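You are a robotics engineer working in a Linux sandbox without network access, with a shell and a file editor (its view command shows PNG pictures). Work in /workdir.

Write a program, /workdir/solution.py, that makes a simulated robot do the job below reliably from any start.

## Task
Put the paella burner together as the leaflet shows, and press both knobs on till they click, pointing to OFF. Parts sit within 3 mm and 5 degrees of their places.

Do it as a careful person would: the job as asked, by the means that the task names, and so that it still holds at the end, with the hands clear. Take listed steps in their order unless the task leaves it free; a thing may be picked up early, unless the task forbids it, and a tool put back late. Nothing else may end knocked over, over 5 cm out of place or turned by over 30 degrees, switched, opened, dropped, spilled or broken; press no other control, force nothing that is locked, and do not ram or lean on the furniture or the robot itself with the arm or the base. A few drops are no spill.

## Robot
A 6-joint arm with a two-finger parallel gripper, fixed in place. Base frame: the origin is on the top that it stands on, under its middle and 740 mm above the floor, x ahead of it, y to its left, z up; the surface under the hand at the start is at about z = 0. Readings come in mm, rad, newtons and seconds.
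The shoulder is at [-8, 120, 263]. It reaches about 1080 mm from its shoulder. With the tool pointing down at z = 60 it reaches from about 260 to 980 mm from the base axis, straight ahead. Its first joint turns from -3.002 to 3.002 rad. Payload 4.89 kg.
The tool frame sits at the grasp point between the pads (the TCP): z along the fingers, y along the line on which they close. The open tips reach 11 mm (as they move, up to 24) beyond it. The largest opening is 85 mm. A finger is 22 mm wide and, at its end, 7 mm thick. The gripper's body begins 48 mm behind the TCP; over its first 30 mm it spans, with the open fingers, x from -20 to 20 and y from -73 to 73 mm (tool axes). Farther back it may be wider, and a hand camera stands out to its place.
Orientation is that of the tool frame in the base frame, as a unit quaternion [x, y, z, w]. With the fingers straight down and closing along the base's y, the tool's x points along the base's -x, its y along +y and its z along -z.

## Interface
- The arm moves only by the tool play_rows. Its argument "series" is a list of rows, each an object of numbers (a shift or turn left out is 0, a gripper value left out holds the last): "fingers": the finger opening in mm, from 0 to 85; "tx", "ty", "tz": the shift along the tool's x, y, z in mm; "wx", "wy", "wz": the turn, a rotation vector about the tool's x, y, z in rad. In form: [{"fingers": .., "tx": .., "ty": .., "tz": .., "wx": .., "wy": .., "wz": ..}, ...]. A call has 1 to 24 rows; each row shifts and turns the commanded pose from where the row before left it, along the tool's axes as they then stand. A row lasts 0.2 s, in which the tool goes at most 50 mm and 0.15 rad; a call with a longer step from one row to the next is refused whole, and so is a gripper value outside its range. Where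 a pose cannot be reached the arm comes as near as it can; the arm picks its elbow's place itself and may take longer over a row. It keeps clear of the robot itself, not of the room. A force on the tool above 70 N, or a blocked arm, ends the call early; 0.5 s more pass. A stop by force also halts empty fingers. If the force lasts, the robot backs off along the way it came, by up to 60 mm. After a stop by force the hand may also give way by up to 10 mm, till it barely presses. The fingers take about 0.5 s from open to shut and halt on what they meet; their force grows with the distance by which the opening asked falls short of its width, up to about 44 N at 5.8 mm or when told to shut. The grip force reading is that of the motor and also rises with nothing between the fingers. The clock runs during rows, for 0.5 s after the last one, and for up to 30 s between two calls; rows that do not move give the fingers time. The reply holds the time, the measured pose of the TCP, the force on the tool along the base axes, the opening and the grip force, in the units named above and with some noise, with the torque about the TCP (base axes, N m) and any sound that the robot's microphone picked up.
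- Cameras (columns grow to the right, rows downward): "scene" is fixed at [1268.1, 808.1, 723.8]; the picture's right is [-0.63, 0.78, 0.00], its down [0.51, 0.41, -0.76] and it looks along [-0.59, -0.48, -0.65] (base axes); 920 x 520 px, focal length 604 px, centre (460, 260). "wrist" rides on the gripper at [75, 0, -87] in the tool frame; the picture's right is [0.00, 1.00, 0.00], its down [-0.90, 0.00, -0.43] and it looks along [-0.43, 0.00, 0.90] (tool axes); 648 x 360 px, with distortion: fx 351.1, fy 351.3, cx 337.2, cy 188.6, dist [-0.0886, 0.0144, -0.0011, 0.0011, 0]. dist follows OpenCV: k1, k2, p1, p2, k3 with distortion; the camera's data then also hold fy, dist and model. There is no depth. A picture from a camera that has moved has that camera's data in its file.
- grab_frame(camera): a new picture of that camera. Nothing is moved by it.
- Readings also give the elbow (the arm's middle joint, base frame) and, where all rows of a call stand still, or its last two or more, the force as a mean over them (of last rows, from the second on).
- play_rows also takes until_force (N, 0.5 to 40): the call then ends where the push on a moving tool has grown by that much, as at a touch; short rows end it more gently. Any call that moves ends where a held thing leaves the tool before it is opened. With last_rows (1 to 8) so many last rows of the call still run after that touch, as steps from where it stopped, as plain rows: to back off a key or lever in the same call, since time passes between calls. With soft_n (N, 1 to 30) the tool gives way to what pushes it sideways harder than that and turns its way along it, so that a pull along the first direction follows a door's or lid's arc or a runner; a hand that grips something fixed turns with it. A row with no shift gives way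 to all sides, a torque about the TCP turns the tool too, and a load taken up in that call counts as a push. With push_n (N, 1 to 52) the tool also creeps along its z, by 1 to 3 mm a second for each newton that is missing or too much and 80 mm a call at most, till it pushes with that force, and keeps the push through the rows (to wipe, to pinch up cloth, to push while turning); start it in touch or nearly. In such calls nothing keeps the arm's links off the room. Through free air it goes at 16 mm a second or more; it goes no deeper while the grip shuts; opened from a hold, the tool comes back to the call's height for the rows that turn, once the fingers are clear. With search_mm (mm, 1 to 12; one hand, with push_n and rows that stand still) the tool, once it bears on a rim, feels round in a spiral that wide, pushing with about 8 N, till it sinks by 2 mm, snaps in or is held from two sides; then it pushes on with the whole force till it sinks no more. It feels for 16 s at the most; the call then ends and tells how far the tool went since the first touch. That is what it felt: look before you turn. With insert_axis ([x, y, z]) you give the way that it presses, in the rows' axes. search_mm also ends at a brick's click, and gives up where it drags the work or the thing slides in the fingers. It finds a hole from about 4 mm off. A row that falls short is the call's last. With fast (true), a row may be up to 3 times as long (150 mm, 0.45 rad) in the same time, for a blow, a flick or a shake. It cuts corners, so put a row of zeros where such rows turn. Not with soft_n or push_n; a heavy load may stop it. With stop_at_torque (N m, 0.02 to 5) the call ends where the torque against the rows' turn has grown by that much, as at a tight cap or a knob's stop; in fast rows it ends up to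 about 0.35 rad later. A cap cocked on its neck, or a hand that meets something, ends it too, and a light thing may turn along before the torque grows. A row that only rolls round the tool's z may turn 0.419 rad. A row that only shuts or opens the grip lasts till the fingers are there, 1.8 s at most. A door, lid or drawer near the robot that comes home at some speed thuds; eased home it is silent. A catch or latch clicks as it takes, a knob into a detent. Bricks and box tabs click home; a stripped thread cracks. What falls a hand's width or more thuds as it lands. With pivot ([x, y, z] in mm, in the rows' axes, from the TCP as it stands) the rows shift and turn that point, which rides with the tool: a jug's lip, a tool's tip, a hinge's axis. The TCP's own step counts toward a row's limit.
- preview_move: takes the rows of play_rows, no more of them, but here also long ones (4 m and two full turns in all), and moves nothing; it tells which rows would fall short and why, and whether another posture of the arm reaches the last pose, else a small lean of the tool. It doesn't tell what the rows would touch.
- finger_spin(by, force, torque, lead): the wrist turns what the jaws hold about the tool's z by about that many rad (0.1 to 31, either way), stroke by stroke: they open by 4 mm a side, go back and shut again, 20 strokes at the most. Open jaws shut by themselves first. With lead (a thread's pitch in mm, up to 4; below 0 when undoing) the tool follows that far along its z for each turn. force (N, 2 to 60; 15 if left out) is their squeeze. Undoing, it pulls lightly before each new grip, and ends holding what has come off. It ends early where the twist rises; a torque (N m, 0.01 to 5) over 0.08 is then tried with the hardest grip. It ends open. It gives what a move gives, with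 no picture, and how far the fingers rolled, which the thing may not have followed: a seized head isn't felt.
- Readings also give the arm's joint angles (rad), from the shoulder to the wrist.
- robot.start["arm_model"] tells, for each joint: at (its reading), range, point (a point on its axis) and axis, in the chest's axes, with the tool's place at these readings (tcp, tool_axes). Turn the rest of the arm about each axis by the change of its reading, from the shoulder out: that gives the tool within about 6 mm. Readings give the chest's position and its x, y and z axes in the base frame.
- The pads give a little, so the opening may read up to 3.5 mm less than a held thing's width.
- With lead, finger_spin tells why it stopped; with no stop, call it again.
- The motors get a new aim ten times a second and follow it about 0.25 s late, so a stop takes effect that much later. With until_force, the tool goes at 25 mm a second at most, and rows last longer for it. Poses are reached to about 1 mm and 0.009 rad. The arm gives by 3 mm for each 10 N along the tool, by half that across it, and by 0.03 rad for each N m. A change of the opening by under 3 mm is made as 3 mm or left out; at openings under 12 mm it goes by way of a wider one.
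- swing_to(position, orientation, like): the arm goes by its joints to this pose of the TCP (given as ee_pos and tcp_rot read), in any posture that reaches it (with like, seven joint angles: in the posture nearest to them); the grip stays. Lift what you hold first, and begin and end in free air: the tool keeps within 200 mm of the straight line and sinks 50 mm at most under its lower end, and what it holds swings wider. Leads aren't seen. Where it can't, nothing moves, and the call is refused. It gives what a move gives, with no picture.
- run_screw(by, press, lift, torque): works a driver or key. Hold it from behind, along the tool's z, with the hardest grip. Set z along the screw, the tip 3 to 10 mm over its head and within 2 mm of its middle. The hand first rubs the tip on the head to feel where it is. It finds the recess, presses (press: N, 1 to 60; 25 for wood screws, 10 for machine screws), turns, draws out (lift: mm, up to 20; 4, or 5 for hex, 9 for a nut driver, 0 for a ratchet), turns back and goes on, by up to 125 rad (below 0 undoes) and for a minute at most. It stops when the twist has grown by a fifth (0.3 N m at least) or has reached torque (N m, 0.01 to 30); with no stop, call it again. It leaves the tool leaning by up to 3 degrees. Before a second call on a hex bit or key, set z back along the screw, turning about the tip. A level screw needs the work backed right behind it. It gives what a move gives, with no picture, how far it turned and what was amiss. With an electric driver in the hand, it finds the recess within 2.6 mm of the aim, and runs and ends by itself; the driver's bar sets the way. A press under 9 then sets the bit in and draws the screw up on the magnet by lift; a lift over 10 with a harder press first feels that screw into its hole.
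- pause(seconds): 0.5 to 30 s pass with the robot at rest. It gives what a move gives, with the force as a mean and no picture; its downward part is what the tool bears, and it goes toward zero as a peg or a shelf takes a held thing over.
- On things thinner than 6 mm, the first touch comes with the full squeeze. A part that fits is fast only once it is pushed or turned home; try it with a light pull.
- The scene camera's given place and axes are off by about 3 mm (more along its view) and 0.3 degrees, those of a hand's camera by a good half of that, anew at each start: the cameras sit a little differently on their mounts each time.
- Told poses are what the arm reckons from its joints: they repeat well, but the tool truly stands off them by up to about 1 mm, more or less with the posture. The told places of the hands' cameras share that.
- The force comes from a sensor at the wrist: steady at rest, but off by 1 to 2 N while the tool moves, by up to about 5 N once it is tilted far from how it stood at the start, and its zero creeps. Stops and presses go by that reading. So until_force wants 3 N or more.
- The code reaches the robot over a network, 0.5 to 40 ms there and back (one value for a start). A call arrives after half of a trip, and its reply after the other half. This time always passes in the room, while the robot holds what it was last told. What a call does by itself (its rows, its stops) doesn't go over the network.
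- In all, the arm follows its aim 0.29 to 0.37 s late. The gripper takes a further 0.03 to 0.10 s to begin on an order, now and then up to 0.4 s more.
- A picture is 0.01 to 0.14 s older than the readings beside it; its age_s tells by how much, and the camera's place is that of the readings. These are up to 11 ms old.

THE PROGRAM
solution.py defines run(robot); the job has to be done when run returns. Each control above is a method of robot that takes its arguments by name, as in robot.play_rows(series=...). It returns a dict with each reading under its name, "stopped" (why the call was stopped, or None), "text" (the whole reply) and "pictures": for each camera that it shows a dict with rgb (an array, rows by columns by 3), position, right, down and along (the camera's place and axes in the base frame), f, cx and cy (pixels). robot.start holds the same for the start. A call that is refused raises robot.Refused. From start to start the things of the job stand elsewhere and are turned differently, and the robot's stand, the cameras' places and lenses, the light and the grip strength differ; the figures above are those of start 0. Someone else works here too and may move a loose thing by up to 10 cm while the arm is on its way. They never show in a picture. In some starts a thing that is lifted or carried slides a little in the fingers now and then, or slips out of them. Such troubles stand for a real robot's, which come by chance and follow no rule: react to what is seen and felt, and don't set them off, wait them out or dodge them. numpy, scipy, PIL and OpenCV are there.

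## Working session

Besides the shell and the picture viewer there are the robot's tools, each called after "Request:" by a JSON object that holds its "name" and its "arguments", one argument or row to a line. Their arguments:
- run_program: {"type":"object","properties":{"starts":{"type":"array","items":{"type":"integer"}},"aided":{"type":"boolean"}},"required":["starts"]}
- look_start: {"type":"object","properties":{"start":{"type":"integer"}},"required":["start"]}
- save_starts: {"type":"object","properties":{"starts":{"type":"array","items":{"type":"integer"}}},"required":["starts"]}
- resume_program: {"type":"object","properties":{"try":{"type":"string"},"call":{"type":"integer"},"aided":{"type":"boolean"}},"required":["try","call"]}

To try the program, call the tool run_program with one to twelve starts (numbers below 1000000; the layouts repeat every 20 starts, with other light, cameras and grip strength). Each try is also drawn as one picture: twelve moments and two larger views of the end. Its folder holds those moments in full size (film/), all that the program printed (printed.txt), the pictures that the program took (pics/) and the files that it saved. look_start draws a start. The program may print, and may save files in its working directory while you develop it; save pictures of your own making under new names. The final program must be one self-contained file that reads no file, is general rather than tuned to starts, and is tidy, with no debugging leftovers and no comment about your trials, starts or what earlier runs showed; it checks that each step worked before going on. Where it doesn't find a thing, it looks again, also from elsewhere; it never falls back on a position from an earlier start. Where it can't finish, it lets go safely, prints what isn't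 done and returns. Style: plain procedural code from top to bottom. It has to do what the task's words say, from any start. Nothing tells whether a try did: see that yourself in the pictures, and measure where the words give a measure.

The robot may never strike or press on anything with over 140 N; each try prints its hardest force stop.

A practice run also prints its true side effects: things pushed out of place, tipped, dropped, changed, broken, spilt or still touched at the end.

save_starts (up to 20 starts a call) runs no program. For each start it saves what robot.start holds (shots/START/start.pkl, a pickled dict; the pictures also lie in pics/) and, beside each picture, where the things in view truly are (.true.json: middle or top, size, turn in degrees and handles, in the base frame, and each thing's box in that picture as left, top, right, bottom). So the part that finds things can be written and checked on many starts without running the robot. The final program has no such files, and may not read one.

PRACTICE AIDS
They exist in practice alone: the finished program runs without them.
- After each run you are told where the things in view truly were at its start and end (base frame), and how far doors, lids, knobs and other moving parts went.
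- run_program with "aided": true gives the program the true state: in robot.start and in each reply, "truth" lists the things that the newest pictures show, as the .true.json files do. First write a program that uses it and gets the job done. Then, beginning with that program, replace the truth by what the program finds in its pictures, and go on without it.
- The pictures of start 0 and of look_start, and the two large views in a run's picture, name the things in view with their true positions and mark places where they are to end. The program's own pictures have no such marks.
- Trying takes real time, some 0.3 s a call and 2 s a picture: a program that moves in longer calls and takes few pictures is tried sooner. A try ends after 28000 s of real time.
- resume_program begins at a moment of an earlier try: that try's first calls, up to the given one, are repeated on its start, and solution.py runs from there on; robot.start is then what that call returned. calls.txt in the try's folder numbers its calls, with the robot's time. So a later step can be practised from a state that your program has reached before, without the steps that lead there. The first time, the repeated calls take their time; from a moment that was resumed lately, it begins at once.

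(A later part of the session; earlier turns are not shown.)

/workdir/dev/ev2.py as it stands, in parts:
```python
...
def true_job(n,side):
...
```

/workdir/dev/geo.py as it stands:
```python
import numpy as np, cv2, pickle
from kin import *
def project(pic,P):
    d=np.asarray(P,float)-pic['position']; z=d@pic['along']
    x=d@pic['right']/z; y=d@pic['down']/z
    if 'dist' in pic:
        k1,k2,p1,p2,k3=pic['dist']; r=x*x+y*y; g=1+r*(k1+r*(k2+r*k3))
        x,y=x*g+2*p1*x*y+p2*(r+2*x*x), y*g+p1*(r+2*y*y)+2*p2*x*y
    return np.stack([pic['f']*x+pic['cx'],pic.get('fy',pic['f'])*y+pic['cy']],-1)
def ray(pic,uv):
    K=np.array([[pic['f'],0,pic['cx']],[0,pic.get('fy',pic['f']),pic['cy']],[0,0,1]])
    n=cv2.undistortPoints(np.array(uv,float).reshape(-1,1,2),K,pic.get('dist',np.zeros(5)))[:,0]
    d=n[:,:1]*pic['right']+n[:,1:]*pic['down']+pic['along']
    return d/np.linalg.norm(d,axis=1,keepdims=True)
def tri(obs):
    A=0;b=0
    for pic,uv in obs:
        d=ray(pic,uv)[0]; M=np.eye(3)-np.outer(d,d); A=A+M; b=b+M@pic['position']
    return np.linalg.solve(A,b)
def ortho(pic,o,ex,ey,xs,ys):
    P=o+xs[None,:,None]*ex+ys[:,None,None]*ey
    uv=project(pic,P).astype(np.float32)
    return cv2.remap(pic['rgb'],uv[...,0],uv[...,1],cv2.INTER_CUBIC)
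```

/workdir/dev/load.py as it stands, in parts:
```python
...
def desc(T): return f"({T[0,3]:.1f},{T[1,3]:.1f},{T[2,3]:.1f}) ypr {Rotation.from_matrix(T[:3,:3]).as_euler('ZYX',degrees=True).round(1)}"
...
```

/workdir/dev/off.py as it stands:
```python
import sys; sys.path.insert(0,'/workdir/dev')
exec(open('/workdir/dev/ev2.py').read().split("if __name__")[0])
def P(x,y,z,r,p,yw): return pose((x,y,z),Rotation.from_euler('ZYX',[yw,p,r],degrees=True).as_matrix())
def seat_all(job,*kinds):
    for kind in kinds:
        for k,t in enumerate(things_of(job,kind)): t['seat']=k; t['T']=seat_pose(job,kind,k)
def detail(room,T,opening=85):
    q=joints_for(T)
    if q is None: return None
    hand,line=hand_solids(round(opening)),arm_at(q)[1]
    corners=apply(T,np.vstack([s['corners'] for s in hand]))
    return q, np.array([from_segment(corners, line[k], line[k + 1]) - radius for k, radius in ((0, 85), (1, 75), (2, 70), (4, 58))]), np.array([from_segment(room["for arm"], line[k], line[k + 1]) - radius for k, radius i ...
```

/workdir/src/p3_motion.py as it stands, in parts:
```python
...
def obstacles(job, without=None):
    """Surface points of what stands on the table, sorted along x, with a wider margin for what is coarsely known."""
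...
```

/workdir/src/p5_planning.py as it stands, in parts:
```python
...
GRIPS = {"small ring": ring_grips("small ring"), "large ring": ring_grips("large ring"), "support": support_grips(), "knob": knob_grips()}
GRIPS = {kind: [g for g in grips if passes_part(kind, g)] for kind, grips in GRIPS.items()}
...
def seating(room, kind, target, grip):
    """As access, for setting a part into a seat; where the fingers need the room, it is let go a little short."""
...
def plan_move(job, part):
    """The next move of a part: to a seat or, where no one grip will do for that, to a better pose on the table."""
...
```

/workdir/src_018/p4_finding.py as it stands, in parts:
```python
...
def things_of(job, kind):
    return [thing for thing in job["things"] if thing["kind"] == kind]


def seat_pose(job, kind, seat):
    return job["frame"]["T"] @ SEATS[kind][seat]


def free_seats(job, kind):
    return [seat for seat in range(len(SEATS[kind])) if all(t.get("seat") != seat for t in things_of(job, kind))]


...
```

```bash
cd /workdir && for s in 0 2 4 7 8 9 12 13; do echo "--- $s"; grep -h "slipped\|lowered\|felt\|  state [0-9]\|pressed\|no way\|fell\|before grip 0 \|move None" runs/019_start$s/log.txt | cut -c1-110 | awk '/lowered/{printf "%s", $0; next} /state/{print "   =>", $3,$4,$5,$6,$7,$8,$9; next} {print}'; done
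```

```text
--- 0
  lowered (0.1 0.5 6.4|-0.4 0.8 0.2) [5.47 6.41 7.11] [1.73 -4.41 3.53]   => [(0.0 -0.2 -0.1|-0.1 0.5 0.6)]  
  lowered (0.1 -0.2 5.3|0.3 0.3 0.2) [4.63 6.06 5] [0.57 0.82 2.41]   => [(0.3 -0.5 -0.5|0.1 0.0 -0.2)]  
    slipped 0.524 (0.9 0.3 0.9|-0.1 4.0 0.0)
  lowered (0.1 -0.3 23.9|0.0 -0.3 -0.3) [23.9] [0.86 2.25 -2.25]  felt (1.7 -0.7 8.6|0.5 -0.1 -0.7) [1.19 1.66 -0.78]
   => [(-0.5 1.1 0.0|0.6 3.1 0.2)]  
  lowered (-0.1 0.4 24.7|-0.1 0.3 -0.1) [24.7] [0.61 0.3 0.56]  felt (2.4 -0.2 1.4|-0.7 -0.6 0.3) [-0.03 -0.31 0.3]
   => [(0.6 -0.4 0.6|-0.8 2.4 -0.3)]  
  lowered (0.5 0.6 -0.4|0.2 0.0 0.2) [-0.364] [-0.21 -0.02 -1.14]   => [(0.4 0.3 0.3|-0.1 2.9 -0.2)]  
    slipped 0.755 (-0.7 0.3 0.4|-0.0 2.0 -0.1)
  lowered (-0.0 0.4 0.9|-0.0 0.0 0.1) [0.914] [-0.59 -0.13 4.5]   => [(0.2 0.1 0.1|0.3 -0.5 0.1)]  
    slipped 0.742 (-1.1 0.6 1.5|-0.0 1.3 -0.1)
  lowered (0.4 -0.1 0.5|-0.1 -0.0 -0.2) [0.475] [0.07 -0.58 2.71]   => [(0.2 0.1 -0.1|-0.1 -0.5 -0.6)]  
--- 2
  lowered (-0.8 -0.3 3.1|-0.1 0.3 -0.1) [2.85 3.19 3.3] [3.79 2.04 -1.15]   => [(-0.4 -0.3 -0.1|-0.3 -0.3 -0.2)]  
  lowered (0.3 0.3 3.3|0.2 -0.2 -0.1) [3.68 3.41 2.86] [-1.87 -3.53 0.7]   => [(-0.2 -1.0 -0.8|-0.0 0.2 0.0)]  
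      ~ no way (56.6 317.1 80.0|179.8 3.4 89.7) (66.5 281.5 102.2|180.0 -5.0 140.0)
  lowered (0.1 -0.4 11.0|-0.2 0.2 -0.2) [11] [-0.73 0.01 -2.18]   => [(0.6 -1.0 -0.1|-0.2 2.8 -0.0)]  
  lowered (-0.2 0.5 -0.1|0.1 -0.1 0.0) [-0.121] [-2.86 -3.35 -0.55]   => [(0.3 1.0 0.2|1.1 2.7 0.0)]  
  lowered (0.1 -0.5 -0.4|-0.2 -0.1 0.1) [-0.428] [-0.2 0.38 -0.26]   => [(0.7 -1.1 0.1|-1.3 2.7 -0.1)]  
    slipped 0.646 (-1.8 0.8 0.8|-0.0 3.0 -0.1)
  lowered (0.1 0.1 5.1|0.0 -0.1 -0.1) [5.12] [-0.15 -0.02 0.04]   => [(0.0 0.2 -0.1|0.4 -0.1 0.3)]  
    slipped 0.817 (-1.4 -0.6 1.2|0.0 1.7 0.1)
  lowered (-0.5 0.1 10.2|0.1 0.0 0.2) [10.2] [-0.03 -0.15 -0.13]  felt (0.4 0.0 0.8|-0.2 -0.1 0.2) [0.3 -0.16 1.84]
   => [(-0.0 0.2 -0.0|0.1 0.1 -0.9)]  
--- 4
  lowered (0.2 -0.1 3.5|0.1 -0.0 -0.0) [3.58 3.61 3.45] [0.05 0.95 -2.52]   => [(0.2 0.4 -0.4|-0.1 -0.3 -0.4)]  
  lowered (0.1 0.2 4.6|0.1 -0.1 0.0) [4.7 4.6 4.33] [0.13 -0.21 2.85]   => [(0.1 0.2 -0.9|0.0 -0.1 -0.1)]  
  lowered (-0.2 0.7 11.1|0.2 -0.0 0.0) [11.1] [0.74 -1.29 3.43]   => [(0.3 0.6 0.6|0.1 3.2 0.2)]  
      ~ no way (107.3 237.3 141.2|179.9 -17.1 -100.1) (88.4 210.4 108.8|180.0 21.0 120.0)
  lowered (0.6 0.7 11.1|0.1 0.3 -0.0) [11.1] [-1.08 -1.78 0.39]   => [(-0.3 0.7 2.4|0.2 4.2 -0.3)]  
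  pressed [-1.02 -0.187 -0.831]
  lowered (-0.0 0.4 0.3|-0.2 -0.1 0.1) [0.348] [-0.02 -0.01 2.43]   => [(0.6 0.8 0.2|1.1 2.9 -0.0)]  
  lowered (-0.6 0.0 0.8|0.1 0.0 0.1) [0.756] [-1.28 0.62 4.83]   => [(0.5 0.7 0.5|1.7 2.7 0.1)]  
    slipped 0.764 (-1.1 0.1 1.2|-0.1 1.8 0.1)
  lowered (0.3 0.2 0.7|0.2 -0.1 0.1) [0.674] [-0.36 0.1 2.98]   => [(0.1 0.0 -0.1|0.2 -0.1 -0.1)]  
    slipped 0.667 (-0.9 -0.8 1.4|0.0 0.4 -0.1)
  lowered (-0.6 -0.3 1.1|-0.2 0.2 -0.4) [1.08] [0.4 0.51 3.08]   => [(0.1 -0.1 0.6|0.1 0.2 -0.0)]  
--- 7
      ~ no way (257.1 -308.8 406.3|-179.9 3.0 -100.0) (260.9 -46.3 411.1|180.0 -21.0 80.0)
      ~ fell short (192.4 -150.7 639.9|169.3 -13.8 99.8) (208.8 -267.6 605.9|171.8 4.1 -169.8)
      ~ no way (256.3 -782.1 406.0|179.9 2.9 179.9) (218.1 -141.8 198.5|-180.0 -5.0 -160.0)
      ~ no way (256.3 -782.1 406.0|179.9 2.9 179.9) (209.5 -134.6 198.5|180.0 -5.0 -100.0)
  before grip 0 (0.0 0.0 0.0|-0.0 0.0 -0.0)
      ~ no way (263.0 -160.7 84.6|-179.7 -14.1 95.2) (215.2 -143.0 198.5|-180.0 -5.0 -160.0)
  lowered (-0.6 -0.6 3.6|0.0 0.2 0.1) [3.44 3.64 3.62] [0.69 0.09 -1.07]   => [(-0.2 -0.1 -0.1|-0.3 -0.1 0.1)]  
  lowered (-0.2 0.5 4.6|0.1 -0.1 0.1) [4.68 4.68 4.41] [-1.74 1.47 0.36]   => [(-0.3 0.5 -0.2|-0.2 -0.0 -0.1)]  
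    slipped 0.774 (-0.7 1.5 9.8|-0.2 0.2 -0.1)
    slipped 0.789 (-1.7 -1.2 4.7|0.4 -1.8 0.1)
    slipped 0.777 (-0.6 -0.4 -2.1|0.1 1.5 0.1)
  lowered (-0.2 0.6 23.3|-0.0 0.1 -0.2) [23.3] [-0.38 0.45 1.57]  felt (2.1 0.0 -0.7|-1.2 -0.3 -0.1) [0.71 0.65 1.62]
   => [(0.4 -0.3 0.8|-1.4 3.0 -0.2)]  
  lowered (0.8 -0.1 0.0|-0.2 0.1 -0.1) [0.0402] [-0.05 0.4 1.26]   => [(0.6 0.3 0.1|0.4 2.7 -0.0)]  
  lowered (0.0 -0.5 24.3|-0.1 0.0 -0.1) [24.3] [-0.31 -0.44 0.02]  felt (1.7 0.8 1.0|0.1 -2.2 -0.1) [0.02 -0.76 0.47]
   => [(0.4 -0.5 0.2|-1.6 2.6 -0.0)]  
    slipped 0.674 (-0.1 1.0 1.4|-0.1 -0.6 0.1)
    slipped 0.82 (-1.2 -0.9 0.8|0.0 0.9 -0.1)
  lowered (-0.5 0.3 0.0|0.1 0.1 -0.1) [0.0264] [-0.33 0.26 3.43]   => [(-0.1 0.1 -0.1|-0.2 0.5 0.3)]  
    slipped 0.795 (-0.7 -0.4 1.7|0.0 0.3 -0.0)
  lowered (-1.0 -0.3 0.8|-0.1 0.0 0.2) [0.767] [-0.34 -0.2 2.77]   => [(-0.1 0.0 0.1|-0.1 0.3 0.8)]  
--- 8
      ~ no way (243.2 402.6 406.4|-179.9 3.0 80.1) (211.6 177.2 198.2|180.0 -5.0 40.0)
  lowered (-0.1 -0.0 3.0|0.1 0.2 0.2) [2.93 3.16 2.99] [0.48 -0.07 -1.89]   => [(0.3 -0.3 0.6|-0.1 -0.8 0.0)]  
  lowered (0.1 -0.0 3.3|0.4 -0.0 0.2) [3.2 3.93 2.69] [0.19 -0.22 -3.67]   => [(-0.1 0.2 0.6|0.3 0.1 0.1)]  
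  lowered (0.4 0.4 0.8|-0.0 0.1 0.1) [0.807] [-0.23 0.07 3.24]   => [(0.7 1.5 0.5|2.2 2.5 -0.1)]  
  lowered (0.1 -0.2 -0.1|-0.1 0.0 -0.1) [-0.107] [0.23 -1.14 0.59]  lowered (-0.8 -0.0 0.3|0.2 0.0 -0.1) [0.294] [-0.55 -0.72 3.35]   => [(0.5 0.6 0.1|1.8 2.9 0.3)]  
  lowered (0.2 0.0 0.1|0.2 0.2 0.1) [0.117] [0.73 -2.84 2.03]   => [(0.8 -0.5 1.1|-1.9 2.7 -0.1)]  
    slipped 0.67 (-1.2 -0.7 1.7|0.0 3.2 0.1)
    slipped 0.651 (-0.7 0.7 0.3|-0.0 -0.4 -0.1)
    slipped 0.731 (-1.0 0.8 0.8|-0.0 -0.6 -0.1)
  lowered (0.2 0.1 4.5|-0.2 -0.1 0.0) [4.5] [-0.17 0.26 -0.6]   => [(0.0 0.2 0.0|0.4 -0.3 0.0)]  
    slipped 0.75 (-0.9 -0.5 1.5|0.0 1.7 0.1)
  lowered (0.1 -0.5 0.6|0.1 -0.2 0.1) [0.601] [-1.72 -0.66 5.52]   => [(-0.1 0.4 0.5|0.4 -0.3 0.0)]  
--- 9
  lowered (-0.5 0.1 4.5|0.2 0.2 0.2) [4.47 4.81 4.42] [0.72 -2.42 1.72]   => [(0.2 -0.4 0.2|-0.6 -0.2 -0.1)]  
  before grip 0 (-0.0 0.0 0.0|0.0 0.0 0.0)
  lowered (-0.4 -0.5 5.0|0.1 -0.0 0.0) [4.99 5.15 4.81] [-0.74 -1 1.47]   => [(-0.5 -0.7 -0.4|-0.2 0.1 0.1)]  
  lowered (0.3 0.1 10.8|0.1 0.2 -0.4) [10.8] [1.97 0.03 -3.46]   => [(-0.3 1.0 -0.0|0.6 3.2 0.2)]  
    slipped 0.841 (-0.0 -0.3 1.0|-0.1 1.2 0.1)
  lowered (-0.2 -0.2 9.9|-0.0 0.1 -0.1) [9.89] [1.58 0.18 -1.68]   => [(0.4 0.2 0.3|0.1 2.7 0.1)]  
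  lowered (0.1 0.3 -0.0|0.0 -0.3 -0.1) [-0.0406] [0.47 0.66 0]   => [(0.4 0.4 0.6|-0.1 2.9 -0.2)]  
    slipped 0.588 (-0.8 -0.7 0.5|0.0 2.9 0.1)
    slipped 0.773 (1.7 0.3 0.5|-0.0 -0.9 -0.0)
  lowered (0.3 -0.2 0.8|0.1 0.0 0.1) [0.75] [-1.85 -0.29 4.81]   => [(-0.0 0.1 -0.1|0.4 -0.3 0.1)]  
    slipped 0.602 (-0.6 0.8 0.9|-0.0 1.8 -0.1)
    slipped 0.722 (-1.1 0.9 1.6|-0.0 1.6 -0.1)
  lowered (-0.4 -0.2 0.8|0.0 0.2 0.1) [0.797] [-2 0.13 4.27]   => [(-0.0 0.3 0.3|0.6 -0.2 0.3)]  
--- 12
  lowered (-0.6 -1.0 3.9|-0.1 0.3 -0.1) [3.63 3.95 4.17] [1.12 3.46 2.01]   => [(-0.3 -0.9 0.1|-0.3 -0.2 -0.3)]  
  lowered (0.6 -0.1 3.7|-0.1 0.0 -0.0) [3.72 3.6 3.81] [0.23 0.34 -2.35]   => [(0.3 -0.6 -1.0|0.0 -0.1 0.1)]  
  move None
  move None
    slipped 0.885 (1.5 0.1 1.5|-0.1 -0.5 0.2)
  lowered (0.5 0.9 8.8|0.4 0.1 0.1) [8.76] [-4.25 -0.85 1.83]   => [(0.6 0.8 0.4|0.7 2.7 0.0)]  
  lowered (-0.2 0.2 0.2|-0.0 0.1 0.2) [0.246] [0.05 -0.04 3.65]   => [(0.8 1.4 0.0|1.5 2.7 0.0)]  
  move None
  move None
  move None
  move None
  move None
  move None
  move None
  move None
    slipped 0.806 (-0.1 0.1 1.6|-0.2 -0.5 0.1)
  lowered (0.3 0.7 11.9|0.2 0.1 0.3) [11.9] [-1.86 3.01 3.39]   => [(0.8 0.5 0.3|0.1 2.6 -0.0)]  
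    slipped 0.808 (-0.5 0.1 1.0|-0.0 1.4 0.0)
  lowered (-0.1 -0.7 0.9|-0.1 0.4 0.2) [0.878] [-2.35 -0.41 6.49]   => [(0.1 0.1 0.1|0.2 -0.4 0.3)]  
    slipped 0.795 (-0.8 0.5 0.6|-0.0 0.5 0.0)
  lowered (-0.9 0.1 0.5|-0.0 0.2 -0.3) [0.469] [-0.36 -0.09 3.82]   => [(-0.1 0.2 -0.0|-0.1 0.3 0.4)]  
--- 13
  lowered (-0.7 -0.5 3.1|-0.2 0.2 0.0) [2.9 3.08 3.34] [1 3.07 -0.04]   => [(-0.1 -0.8 0.2|-0.5 -0.2 -0.3)]  
  lowered (0.2 0.2 5.2|0.1 -0.0 -0.0) [5.16 5.3 4.97] [-1.86 -3.94 3.97]   => [(0.1 -0.7 -0.0|0.2 0.2 -0.1)]  
    slipped 0.764 (0.3 0.2 1.3|-0.1 -0.8 0.1)
  lowered (0.3 0.2 11.1|0.1 0.2 -0.1) [11.1] [-2.65 -1.64 -0.44]   => [(0.6 0.6 0.7|0.4 2.0 -0.2)]  
  lowered (-0.7 0.4 -0.8|-0.2 -0.2 0.2) [-0.842] [0.47 0.06 -0.41]   => [(0.4 -0.5 -0.4|-1.3 2.6 -0.1)]  
  lowered (0.1 0.4 0.2|0.2 -0.1 0.0) [0.181] [0.22 0.28 0.96]   => [(0.6 0.4 0.6|-0.3 2.9 -0.1)]  
    slipped 0.819 (-1.2 0.2 2.6|-0.0 1.0 -0.0)
  lowered (-0.6 -0.2 0.2|0.1 0.1 0.1) [0.24] [0.65 -0.68 1.67]   => [(0.3 -0.1 0.8|0.1 -0.5 0.1)]  
    slipped 0.579 (-1.2 0.7 1.7|-0.0 3.8 -0.1)
    slipped 0.661 (-1.7 0.8 2.4|-0.1 3.7 -0.1)
  lowered (0.4 -0.3 4.8|0.1 0.1 -0.2) [4.78] [-0.05 -0.43 1.56]   => [(-0.3 0.5 0.5|0.4 0.0 -0.4)]  
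```

```bash
cd /workdir && grep -B4 "move None" runs/019_start12/log.txt | grep "==" ; grep "  move \[" runs/019_start12/log.txt | cut -c1-170; cat > /tmp/f.py <<'EOF'
exec(open('/workdir/dev/off.py').read())
job=true_job(1,1)
seat_all(job,'small ring','large ring')
S=things_of(job,'support')
for k,t in enumerate(S[:2]): t['seat']=[0,2][k]; t['T']=seat_pose(job,'support',t['seat'])
part=S[2]; part['T']=P(96.4,216.5,6.6,-89.9,3.2,-98.5)
room=obstacles(job,part)
_ff=first_feasible
def first_feasible(job,part,room,moves):
    r=_ff(job,part,room,moves); print(len(moves),bool(r), moves and desc(moves[0]['target'])); return r
print(bool(plan_move(job,part)))
for g in GRIPS['support']:
    ways=[seating(room,'support',seat_pose(job,'support',s),g) for s in free_seats(job,'support')]
    if any(ways): print(g['width'],g['cost'],desc(g['T']))
EOF
python /tmp/f.py | cut -c1-230
```

```text
== support 225 (234.1 427.1 7.8|-92.7 3.7 -62.7)
== support 234 (234.1 428.1 7.6|-90.3 1.2 -63.0)
== support 398 (234.0 428.3 7.8|-91.0 2.8 -63.0)
== support 407 (233.9 428.4 8.0|-90.7 2.7 -63.1)
== support 414 (233.9 428.0 8.2|-90.6 2.8 -63.0)
== support 422 (233.9 428.4 7.6|-89.8 2.8 -63.2)
== support 430 (233.9 428.0 8.1|-90.5 2.8 -63.0)
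== support 437 (234.0 428.3 7.5|-89.1 3.0 -63.1)
== support 445 (233.8 428.0 8.1|-90.6 2.9 -63.0)
== support 452 (233.8 428.1 8.1|-90.0 2.6 -63.2)
  move [0 5.24 2.98 18 34 34 3 (239.9 217.6 32.1|-179.8 -14.0 -171.0) (640.8 217.0 55.4|0.1 0.1 -179.3)]
  move [0 2.11 0 18 34 34 3 (852.1 115.1 33.1|179.9 -0.4 -39.1) (641.0 217.1 55.4|0.1 0.1 -179.2)]
  move [0 8.45 2 16 32 32 9 (93.8 349.8 26.6|-175.9 40.1 140.6) (490.9 214.9 84.2|-0.1 -0.1 0.7)]
  move [0 8.35 2 16 32 32 9 (94.8 349.3 26.8|175.9 -39.9 -40.1) (490.9 214.9 84.2|-0.1 -0.1 0.7)]
  move [2 1.29 0 16 32 32 0 (165.9 294.6 61.5|-179.6 0.3 -176.9) (714.1 347.9 84.3|0.1 -0.0 -119.2)]
  move [None 24.2 4.79 15.8 23.8 31.8 0 (278.4 399.1 26.3|-178.3 -42.8 115.9) (252.6 154.8 7.4|-90.0 2.9 -60.0)]
  move [None 17.5 3.4 15.8 31.8 31.8 0 (287.9 147.1 27.0|-179.9 17.1 120.0) (269.1 170.0 7.4|-90.0 2.9 -120.0)]
  move [1 9.35 2.35 16 32 32 11 (259.5 155.8 24.9|175.8 -49.7 -142.2) (717.1 88.3 84.7|-0.0 0.1 120.7)]
  move [0 1.39 0 12.4 28.4 28.4 0 (483.1 415.2 30.0|-179.7 0.1 -169.4) (440.7 244.4 67.0|0.1 0.1 -179.3)]
  move [1 1.38 0 12.4 28.4 28.4 0 (386.2 352.7 30.3|179.4 0.3 -130.2) (441.2 184.4 67.2|0.1 0.1 -179.3)]
0 False []
9 True (435.2,-23.4,8.0) ypr [ 30.    2.9 -90. ]
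True
16 0.5235987755982988 (-3.8,0.0,31.0) ypr [180.  30. 180.]
16 0.5235987755982988 (-3.8,0.0,31.0) ypr [  0. -30. 180.]
16 2.5235987755982987 (-3.8,0.0,43.0) ypr [180.  30. 180.]
16 2.5235987755982987 (-3.8,0.0,43.0) ypr [  0. -30. 180.]
16 0.2617993877991494 (-1.0,0.0,32.2) ypr [180.  15. 180.]
16 0.2617993877991494 (-1.0,0.0,32.2) ypr [  0. -15. 180.]
16 2.2617993877991496 (-1.0,0.0,44.2) ypr [180.  15. 180.]
16 2.2617993877991496 (-1.0,0.0,44.2) ypr [  0. -15. 180.]
16 0.0 (2.0,0.0,32.5) ypr [180.   0. 180.]
16 0.0 (2.0,0.0,32.5) ypr [  0.   0. 180.]
16 2.0 (2.0,0.0,44.5) ypr [180.   0. 180.]
16 2.0 (2.0,0.0,44.5) ypr [  0.   0. 180.]
16 0.2617993877991494 (5.0,0.0,32.2) ypr [180. -15. 180.]
16 0.2617993877991494 (5.0,0.0,32.2) ypr [  0.  15. 180.]
16 2.2617993877991496 (5.0,0.0,44.2) ypr [180. -15. 180.]
16 2.2617993877991496 (5.0,0.0,44.2) ypr [  0.  15. 180.]
16 0.5235987755982988 (7.8,0.0,31.0) ypr [180. -30. 180.]
16 0.5235987755982988 (7.8,0.0,31.0) ypr [  0.  30. 180.]
16 2.5235987755982987 (7.8,0.0,43.0) ypr [180. -30. 180.]
16 2.5235987755982987 (7.8,0.0,43.0) ypr [  0.  30. 180.]
16 0.7853981633974483 (10.2,0.0,29.2) ypr [180. -45. 180.]
16 0.7853981633974483 (10.2,0.0,29.2) ypr [  0.  45. 180.]
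16 2.7853981633974483 (10.2,0.0,41.2) ypr [180. -45. 180.]
16 2.7853981633974483 (10.2,0.0,41.2) ypr [  0.  45. 180.]
16 2.698131700797732 (0.0,15.3,12.8) ypr [ 90.  30. 180.]
16 2.698131700797732 (0.0,15.3,12.8) ypr [-90. -30. 180.]
16 2.0 (-0.0,-19.1,14.6) ypr [ 90. -50. 180.]
16 2.0 (-0.0,-19.1,14.6) ypr [-90.  50. 180.]
16 2.349065850398866 (0.0,-17.6,14.9) ypr [ 90. -40. 180.]
16 2.349065850398866 (0.0,-17.6,14.9) ypr [-90.  40. 180.]
16 2.698131700797732 (0.0,-15.3,12.8) ypr [ 90. -30. 180.]
16 2.698131700797732 (0.0,-15.3,12.8) ypr [-90.  30. 180.]
```

```bash
cd /workdir && cat runs/019_start8/pics/$(ls runs/019_start8/pics | grep json | sort -n | tail -8 | head -1); echo; cat dev/mod.py | sed -n '60,120p'; grep calibrate runs/019_start*/log.txt
```

```text
{"position": [65.7, 494.1, 196.6], "right": [0.9978, -0.067, -0.0074], "down": [-0.0575, -0.9032, 0.4254], "along": [-0.0351, -0.424, -0.9049], "f": 351.1, "cx": 337.2, "cy": 188.6, "fy": 351.3, "dist": [-0.0886, 0.0144, -0.0011, 0.0011, 0], "model": "radial", "age_s": 0.029}
    return dict(A=A[ok],B=B[ok],S=S[ok],K=K[ok],P=P[ok],uv=uv[ok],n=n[ok],ch=ch[ok],sign=np.sign(d[ok]))
def measure(pic,o,reach):
    s=np.arange(-reach-1.5,reach+1.51,.5); prof=0
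    for side in(-1,0,1):
        q=o['uv'][:,None]+s[None,:,None]*o['n'][:,None]+side*o['n'][:,None,::-1]*[1,-1]
        im=cv2.remap(pic['rgb'].astype(np.float32),q[...,0].astype(np.float32),q[...,1].astype(np.float32),cv2.INTER_CUBIC,borderMode=cv2.BORDER_REPLICATE)
        prof=prof+im[np.arange(len(q)),:,o['ch']]/3
    g=gaussian_filter1d(prof,1.3,axis=1,order=1,mode='nearest')*2*o['sign'][:,None]
    j=(g*np.exp(-.5*(s/(reach+1))**2))[:,3:-3].argmax(1)+3; r=np.arange(len(j))
    j=j+(g[r,j+1]>g[r,j])-(g[r,j-1]>g[r,j]).astype(int)
    a,b,c=g[r,j-1],g[r,j],g[r,j+1]
    off=s[j]+.25*(a-c)/np.minimum(a-2*b+c,-1e-6)
    return off,(b>6)&(b>=a)&(b>=c),b
def moved(pic,d):
    C=np.c_[pic['right'],pic['down'],pic['along']]; C=Rot.from_matrix(C).as_matrix(); D=C@rv(d[3:6])
    return dict(pic,position=pic['position']+C@d[:3],right=D[:,0],down=D[:,1],along=D[:,2])
def draw(pic,o,off=None,ok=None,k=3,crop=True):
    im=cv2.resize((255*(pic['rgb'][:,:,::-1]/255.)**.7).astype(np.uint8),None,fx=k,fy=k,interpolation=cv2.INTER_CUBIC)
    for i,u in enumerate(o['uv']):
        bad=off is not None and (not ok[i] or abs(off[i])>.7)
        cv2.circle(im,tuple(np.round(((u+.5)*k-.5)*8).astype(int)),8,(255,0,255) if bad else (0,255,0),-1,cv2.LINE_AA,3)
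    if crop:
        a=np.maximum(o['uv'].min(0)-10,0)*k; b=(o['uv'].max(0)+10)*k
        im=im[int(a[1]):int(b[1]),int(a[0]):int(b[0])]
    return im
def fitdims(fn,par,pics,T0,fixed=(),cal=np.zeros(6),fitcal=True,viewsig=0.3,reaches=(6,4,3,2,2,1.5,1.5),dofs=(0,1,5),bias0=None):
    keys=[k for k in par if k not in fixed]; nk=len(keys); nv=len(pics)
    x=np.r_[[par[k] for k in keys],np.zeros(6),cal,0. if bias0 is None else bias0,np.zeros(3*nv)]; x0=x.copy()
    sig=np.r_[np.full(nk,4.),[(50 if i<3 else 1) if i in dofs else 1e-6 for i in range(6)],([1.5]*3+[.003]*3) if fitcal else [1e-6]*6,1 if bias0 is None else 1e-6,np.full(3*nv,viewsig)]
    def state(x):
        p=dict(par,**dict(zip(keys,x[:nk]))); T=pose(rv(x[nk+3:nk+6])@T0[:3,:3],T0[:3,3]+x[nk:nk+3])
        ps=[moved(q,x[nk+6:nk+12]) for q in pics]
        for i,q in enumerate(ps): q['position']=q['position']+x[nk+13+3*i:nk+16+3*i]
        return p,T,ps
    for reach in reaches:
        p,T,ps=state(x); m=build(fn(p)); O=[outline(m,T,q,2.) for q in ps]; M=[measure(q,o,reach) for q,o in zip(ps,O)]
        def res(x):
            p,T,ps=state(x); W=app(T,np.vstack([a for a,_ in fn(p)])); out=[]
            for q,o,(off,ok,_) in zip(ps,O,M):
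                P=W[o['A']]+(W[o['B']]-W[o['A']])*o['S'][:,None]
                out.append((((project(q,P)-o['uv'])*o['n']).sum(1)+x[nk+12]*o['sign']-off)[ok])
            return np.concatenate(out)
        r=res(x); h=np.minimum(sig,1)*1e-2
        J=np.array([(res(x+h[i]*np.eye(len(x))[i])-r)/h[i] for i in range(len(x))]).T; dx=np.zeros(len(x))
        for _ in range(6):
            e=r+J@dx; w=1/(1+(e/(reach*.2))**2)/.6**2
            Hh=J.T@(w[:,None]*J)+np.diag(1/sig**2); dx=-np.linalg.solve(Hh,J.T@(w*r)+(x-x0)/sig**2)
        x=x+dx
    p,T,ps=state(x); sd=np.sqrt(np.diag(np.linalg.inv(Hh)))
    print('n',len(e),'median',np.median(abs(e)).round(3),'bias',x[nk+12].round(2),'cal',x[nk+6:nk+12].round(4))
    print(' '.join(f'{k}={p[k]:.2f}({s:.2f})' for k,s in zip(keys,sd)))
    print('pos',T[:3,3].round(2),'rot',Rot.from_matrix(T[:3,:3]).as_euler('xyz',degrees=True).round(2),'view rms',x[nk+13:].reshape(-1,3).std(0).round(2))
    return p,T,ps,x[nk+6:nk+12],x[nk+13:].reshape(-1,3)
def show(fn,p,T,ps,out,cols=3,k=2,size=None):
    from sheet import sheet
    m=build(fn(p)); ims=[]
    for q in ps:
        o=outline(m,T,q); off,ok,_=measure(q,o,3); im=draw(q,o,off,ok,k)
        if size: s=min(size[0]/im.shape[1],size[1]/im.shape[0]); im=cv2.resize(im,None,fx=s,fy=s,interpolation=cv2.INTER_AREA)
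        ims.append(im)
    sheet(ims,cols,out)
runs/019_start0/log.txt:calibrate 6 0.938 (622.9 374.0 -0.8|0.1 -0.0 -92.1) (-1.5 0.9 -1.4|-0.0 0.0 0.1)
runs/019_start1/log.txt:calibrate 6 0.889 (604.6 203.6 -1.6|-0.0 0.0 174.6) (-0.4 0.3 -3.3|0.1 0.1 0.1)
runs/019_start10/log.txt:calibrate 6 0.912 (594.9 186.6 -1.1|-0.1 0.0 -180.0) (-0.5 -0.7 -2.3|0.1 0.1 -0.1)
runs/019_start11/log.txt:calibrate 6 0.867 (458.7 298.2 -0.9|-0.1 0.1 8.8) (0.2 -1.2 1.7|-0.1 -0.0 -0.0)
runs/019_start12/log.txt:calibrate 6 0.914 (640.9 216.9 -0.6|0.1 0.1 -179.3) (-0.4 0.6 3.4|-0.1 0.0 0.1)
runs/019_start13/log.txt:calibrate 6 0.902 (614.1 256.0 -1.7|-0.1 0.1 177.5) (0.2 0.5 3.1|0.1 -0.0 -0.0)
runs/019_start2/log.txt:calibrate 6 0.892 (605.2 194.0 -0.6|-0.0 -0.0 176.7) (1.5 0.6 0.9|0.1 0.1 -0.1)
runs/019_start4/log.txt:calibrate 6 0.923 (627.8 216.5 -0.4|-0.0 0.1 -175.8) (0.1 1.0 1.8|-0.0 -0.0 0.1)
runs/019_start6/log.txt:calibrate 6 0.897 (327.5 -464.3 -1.8|-0.1 -0.0 89.7) (-1.3 -0.6 8.7|0.1 -0.0 -0.0)
runs/019_start7/log.txt:calibrate 6 0.933 (344.1 -527.9 -1.4|-0.0 0.0 98.8) (1.1 -0.4 1.7|-0.1 0.2 -0.2)
runs/019_start8/log.txt:calibrate 6 0.906 (594.5 284.6 -1.8|-0.2 0.0 179.9) (0.3 -0.6 1.6|0.1 -0.0 -0.0)
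runs/019_start9/log.txt:calibrate 6 0.914 (634.6 211.1 -1.2|-0.1 0.0 176.3) (-0.1 0.4 3.8|0.1 0.2 -0.0)
```

```bash
cd /workdir && sed -n '1,58p' dev/mod.py | cut -c1-200; cat dev/fitparts.py | cut -c1-220
```

```text
from geo import *
from scipy.spatial import ConvexHull
from scipy.ndimage import map_coordinates, gaussian_filter1d
PAINT={'black':(40,35,35),'white':(200,200,200),'brass':(160,110,15),'red':(150,35,30),'wood':(180,130,70),'steel':(140,110,70),'mask':(0,0,0)}
NAMES=list(PAINT); RGB=np.array([PAINT[n] for n in NAMES],float)
def pose(R=np.eye(3),p=(0,0,0)):
    T=np.eye(4); T[:3,:3]=R; T[:3,3]=p; return T
def rz(a): return rv(Z*a)
def app(T,P): return np.asarray(P)@T[:3,:3].T+T[:3,3]
def box(x0,x1,y0,y1,z0,z1): return np.array([(x,y,z) for x in(x0,x1) for y in(y0,y1) for z in(z0,z1)],float)
def rbox(x0,x1,y0,y1,z0,z1,c):
    return np.vstack([box(x0,x1,y0+c,y1-c,z0+c,z1-c),box(x0+c,x1-c,y0,y1,z0+c,z1-c),box(x0+c,x1-c,y0+c,y1-c,z0,z1)])
def cyl(x,y,r,z0,z1,n=24,axis=2,r1=None):
    a=np.arange(n)*2*np.pi/n; k=1+(np.pi/n)**2/3
    P=np.vstack([np.c_[x+k*q*np.cos(a),y+k*q*np.sin(a),np.full(n,z)] for z,q in((z0,r),(z1,r if r1 is None else r1))])
    return P[:,[[2,0,1],[0,2,1],[0,1,2]][axis]]
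def build(parts):
    V=np.vstack([p for p,_ in parts]); idx=np.cumsum([0]+[len(p) for p,_ in parts])
    return dict(V=V,idx=idx,planes=[np.unique(ConvexHull(p).equations.round(5),axis=0) for p,_ in parts],paint=np.array([NAMES.index(c) for _,c in parts]))
def first_hit(model,o,D):
    best=np.full(len(D),np.inf); who=np.full(len(D),-1)
    for k,pl in enumerate(model['planes']):
        V=model['V'][model['idx'][k]:model['idx'][k+1]]; c=V.mean(0); r=np.linalg.norm(V-c,axis=1).max()
        s=np.flatnonzero(((c-o)@(c-o)-(D@(c-o))**2)<r*r)
        if not len(s): continue
        den=D[s]@pl[:,:3].T; t=-(pl[:,:3]@o+pl[:,3])/np.where(abs(den)<1e-12,1e-12,den)
        tin=np.where(den<0,t,0).max(1); tout=np.where(den>=0,t,np.inf).min(1)
        h=(tin<tout)&(tin<best[s]); best[s[h]]=tin[h]; who[s[h]]=k
    return best,who
def finger_mask(pic):
    m=np.zeros((360,648),np.uint8)
    cv2.fillPoly(m,[np.array([(0,340),(90,312),(150,255),(188,234),(216,234),(224,285),(175,360),(0,360)]),np.array([(648,340),(590,312),(530,255),(488,234),(460,234),(452,285),(500,360),(648,360)])],
    return m
def outline(model,T,pic,step=3.):
    W=app(T,model['V']); d=W-pic['position']; z=d@pic['along']
    xy=np.c_[d@pic['right'],d@pic['down']]/np.maximum(z,1)[:,None]*pic['f']
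    A,B,S,K=[],[],[],[]
    for k in range(len(model['planes'])):
        i0,i1=model['idx'][k:k+2]
        if z[i0:i1].min()<20: continue
        h=cv2.convexHull(xy[i0:i1].astype(np.float32),returnPoints=False)[:,0]+i0; g=np.roll(h,-1)
        c=np.r_[0,np.cumsum(np.linalg.norm(xy[g]-xy[h],axis=1))]; s=np.arange(step/2,c[-1],step)
        j=np.searchsorted(c,s)-1
        A.append(h[j]);B.append(g[j]);S.append((s-c[j])/(c[j+1]-c[j]));K.append(np.full(len(j),k))
    if not A: return None
    A,B,S,K=map(np.concatenate,(A,B,S,K))
    P=W[A]+(W[B]-W[A])*S[:,None]; e=W[B]-W[A]; e/=np.linalg.norm(e,axis=1,keepdims=True)
    uv=project(pic,P); t=project(pic,P+.1*e)-uv; n=np.c_[t[:,1],-t[:,0]]/np.linalg.norm(t,axis=1,keepdims=True)
    H,Wd=pic['rgb'].shape[:2]; flat=xy[A]+(xy[B]-xy[A])*S[:,None]
    ok=(uv[:,0]>4)&(uv[:,0]<Wd-5)&(uv[:,1]>4)&(uv[:,1]<H-5)&(np.abs(flat).max(1)<1.3*pic['f'])
    if 'dist' in pic: ok[ok]=finger_mask(pic)[uv[ok,1].astype(int),uv[ok,0].astype(int)]==0
    A,B,S,K,P,uv,n=[a[ok] for a in(A,B,S,K,P,uv,n)]
    if len(A)==0: return None
    Ti=np.linalg.inv(T); o=app(Ti,pic['position'])
    hit=lambda s:first_hit(model,o,ray(pic,uv+s*n)@T[:3,:3])[1]
    paint=np.r_[model['paint'],NAMES.index('wood')]
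    i1,i2,o1,o2=hit(-.3),hit(-2.),hit(.5),hit(2.5)
    diff=RGB[paint[o1]]-RGB[paint[K]]; ch=np.abs(diff).argmax(1); d=diff[np.arange(len(ch)),ch]
from mod import *
import fitframe as ff
S=[s['pic'] for s in pickle.load(open('shots4.pkl','rb'))]
p,T,cal=pickle.load(open('frame4.pkl','rb'))
# frame again with the post top tied to 85 and z free
par=dict(p); 
for k in 'pz pz0 hz0 hz1 az0 az1 cz0 cz1 sz0 sz1 tz plz colz spz mz'.split(): par[k]+=.9
par['pz']=85; par['pz0']=4
p,T,ps,cal,vw=fitdims(ff.fn,par,S[:20],T,fixed=('pz',),cal=cal,dofs=(0,1,2,3,4,5))
z0=T[2,3]
# support: origin at centre of the shoulder, arm along +x
sp=dict(hw=8,hh=36,pw=6,pl=22,tw=4.5,tl=3,aw=4,a0=20,ax=45,L=85,a1=28,c=1.0,at=36,hy=8,py=6)
def sup(p):
    g=lambda *k:[p[a] for a in k]
    hw,hh,pw,pl,tw,tl,aw,a0,ax,L,a1,c,at,hy,py=g(*'hw hh pw pl tw tl aw a0 ax L a1 c at hy py'.split())
    peg=np.vstack([rbox(-pw,pw,-py,py,-pl+tl,2,.5),box(-tw,tw,-tw,tw,-pl,-pl+.1)])
    arm=np.vstack([rbox(0,ax,-aw,aw,a0,at,.6),rbox(L-3,L,-aw,aw,a1,at,.6)])
    return [(rbox(-hw,hw,-hy,hy,0,hh,c),'black'),(peg,'black'),(arm,'black')]
y=np.radians(152+180)
for s in (1,-1):
    R=rz(y)@rv([s*np.pi/2,0,0]); print(s,np.round(np.array([220,413,6])-R@[38.5,0,7],1))
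R=rz(y)@rv([-np.pi/2,0,0]); T0=pose(R,np.array([220,413,7])-R@[38.5,0,7])
pics=[S[i] for i in (30,31,32,33,34,35)]
p1,T1,ps,_,_=fitdims(sup,sp,pics,T0,fixed=tuple(sp),cal=cal,fitcal=False,reaches=(12,8,6,4),dofs=range(6),bias0=-.2)
p1,T1,ps,_,_=fitdims(sup,sp,pics,T1,cal=cal,fitcal=False,dofs=range(6),bias0=-.2)
show(sup,p1,T1,ps[:4],'/tmp/a.png',cols=4,k=4,size=(450,450))
T0=pose(np.eye(3),(184.5,315,28))
pics=[S[i] for i in (30,33,34,35,36,37,29)][:6]
p2,T2,ps,_,_=fitdims(lambda p:sup(p)[::2],p1,pics,T0,cal=cal,fitcal=False,dofs=range(6),bias0=-.2,fixed=('hh','pl','pw','py','tw','tl'))
kp=dict(r=16,h=5,bx=15,by=6,tx=13,ty=6,H=24)
def knob(p): return [(cyl(0,0,p['r'],0,p['h'],n=32),'black'),(np.vstack([box(-p['bx'],p['bx'],-p['by'],p['by'],p['h']-.5,p['h']),rbox(-p['tx'],p['tx'],-p['ty'],p['ty'],p['H']-2,p['H'],.5)]),'black')]
pics=[S[i] for i in (39,40,41,42,15,14,4)]
pics=[q for q in pics if outline(build(knob(kp)),pose(rz(np.radians(-159)),(534,405,0)),q) is not None and len(outline(build(knob(kp)),pose(rz(np.radians(-159)),(534,405,0)),q)['A'])>5][:3]
pics=[S[i] for i in (9,10,11,18,26,30,34,35,37)]
p3,T3,ps,_,_=fitdims(knob,kp,pics,pose(rz(np.radians(-111)),(320,280,z0)),cal=cal,fitcal=False,bias0=-.2)
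show(knob,p3,T3,ps,'/tmp/b.png',cols=9,k=4,size=(200,200))
def ring(p):
    a=np.arange(16)*np.pi/8; n=48
    sec=np.c_[p['R']*(1+(np.pi/n)**2/3)+p['r']*1.0128*np.cos(a),0*a,p['z']+p['h']*1.0128*np.sin(a)]
    return [(np.vstack([sec@rz(2*np.pi*k/n).T,sec@rz(2*np.pi*(k+1)/n).T]),'red') for k in range(n)]
for c,R,y,ii in (((270,128),55,-165,(26,27,28,29,11,12,34,37,10)),((891,198),110,-176,(23,24,25,0,5,16,19,7))):
    p4,T4,ps,_,_=fitdims(ring,dict(R=R,r=9,z=30,h=9),[S[i] for i in ii],pose(rz(np.radians(y)),(*c,z0)),cal=cal,fitcal=False,dofs=(0,1,3,4),reaches=(4,2,1.5))
    g=np.arange(-R-15,R+15,.35); from sheet import sheet
    q=ps[0 if R==110 else 1]
    im=ortho(q,T4[:3,3]+Z*38,T4[:3,0],-T4[:3,1],g,g)[:,:,::-1]; cv2.imwrite(f'/tmp/r{R}.png',im)
    pickle.dump((T4,ps),open(f'ring{R}.pkl','wb'))
sheet([cv2.imread(f'/tmp/r{R}.png') for R in(55,110)],2,'/tmp/c.png')
a,b=cv2.imread('/tmp/a.png'),cv2.imread('/tmp/b.png'); w=max(a.shape[1],b.shape[1])
cv2.imwrite('/tmp/a.png',np.vstack([cv2.copyMakeBorder(i,0,0,0,w-i.shape[1],0) for i in(a,b)]))
```

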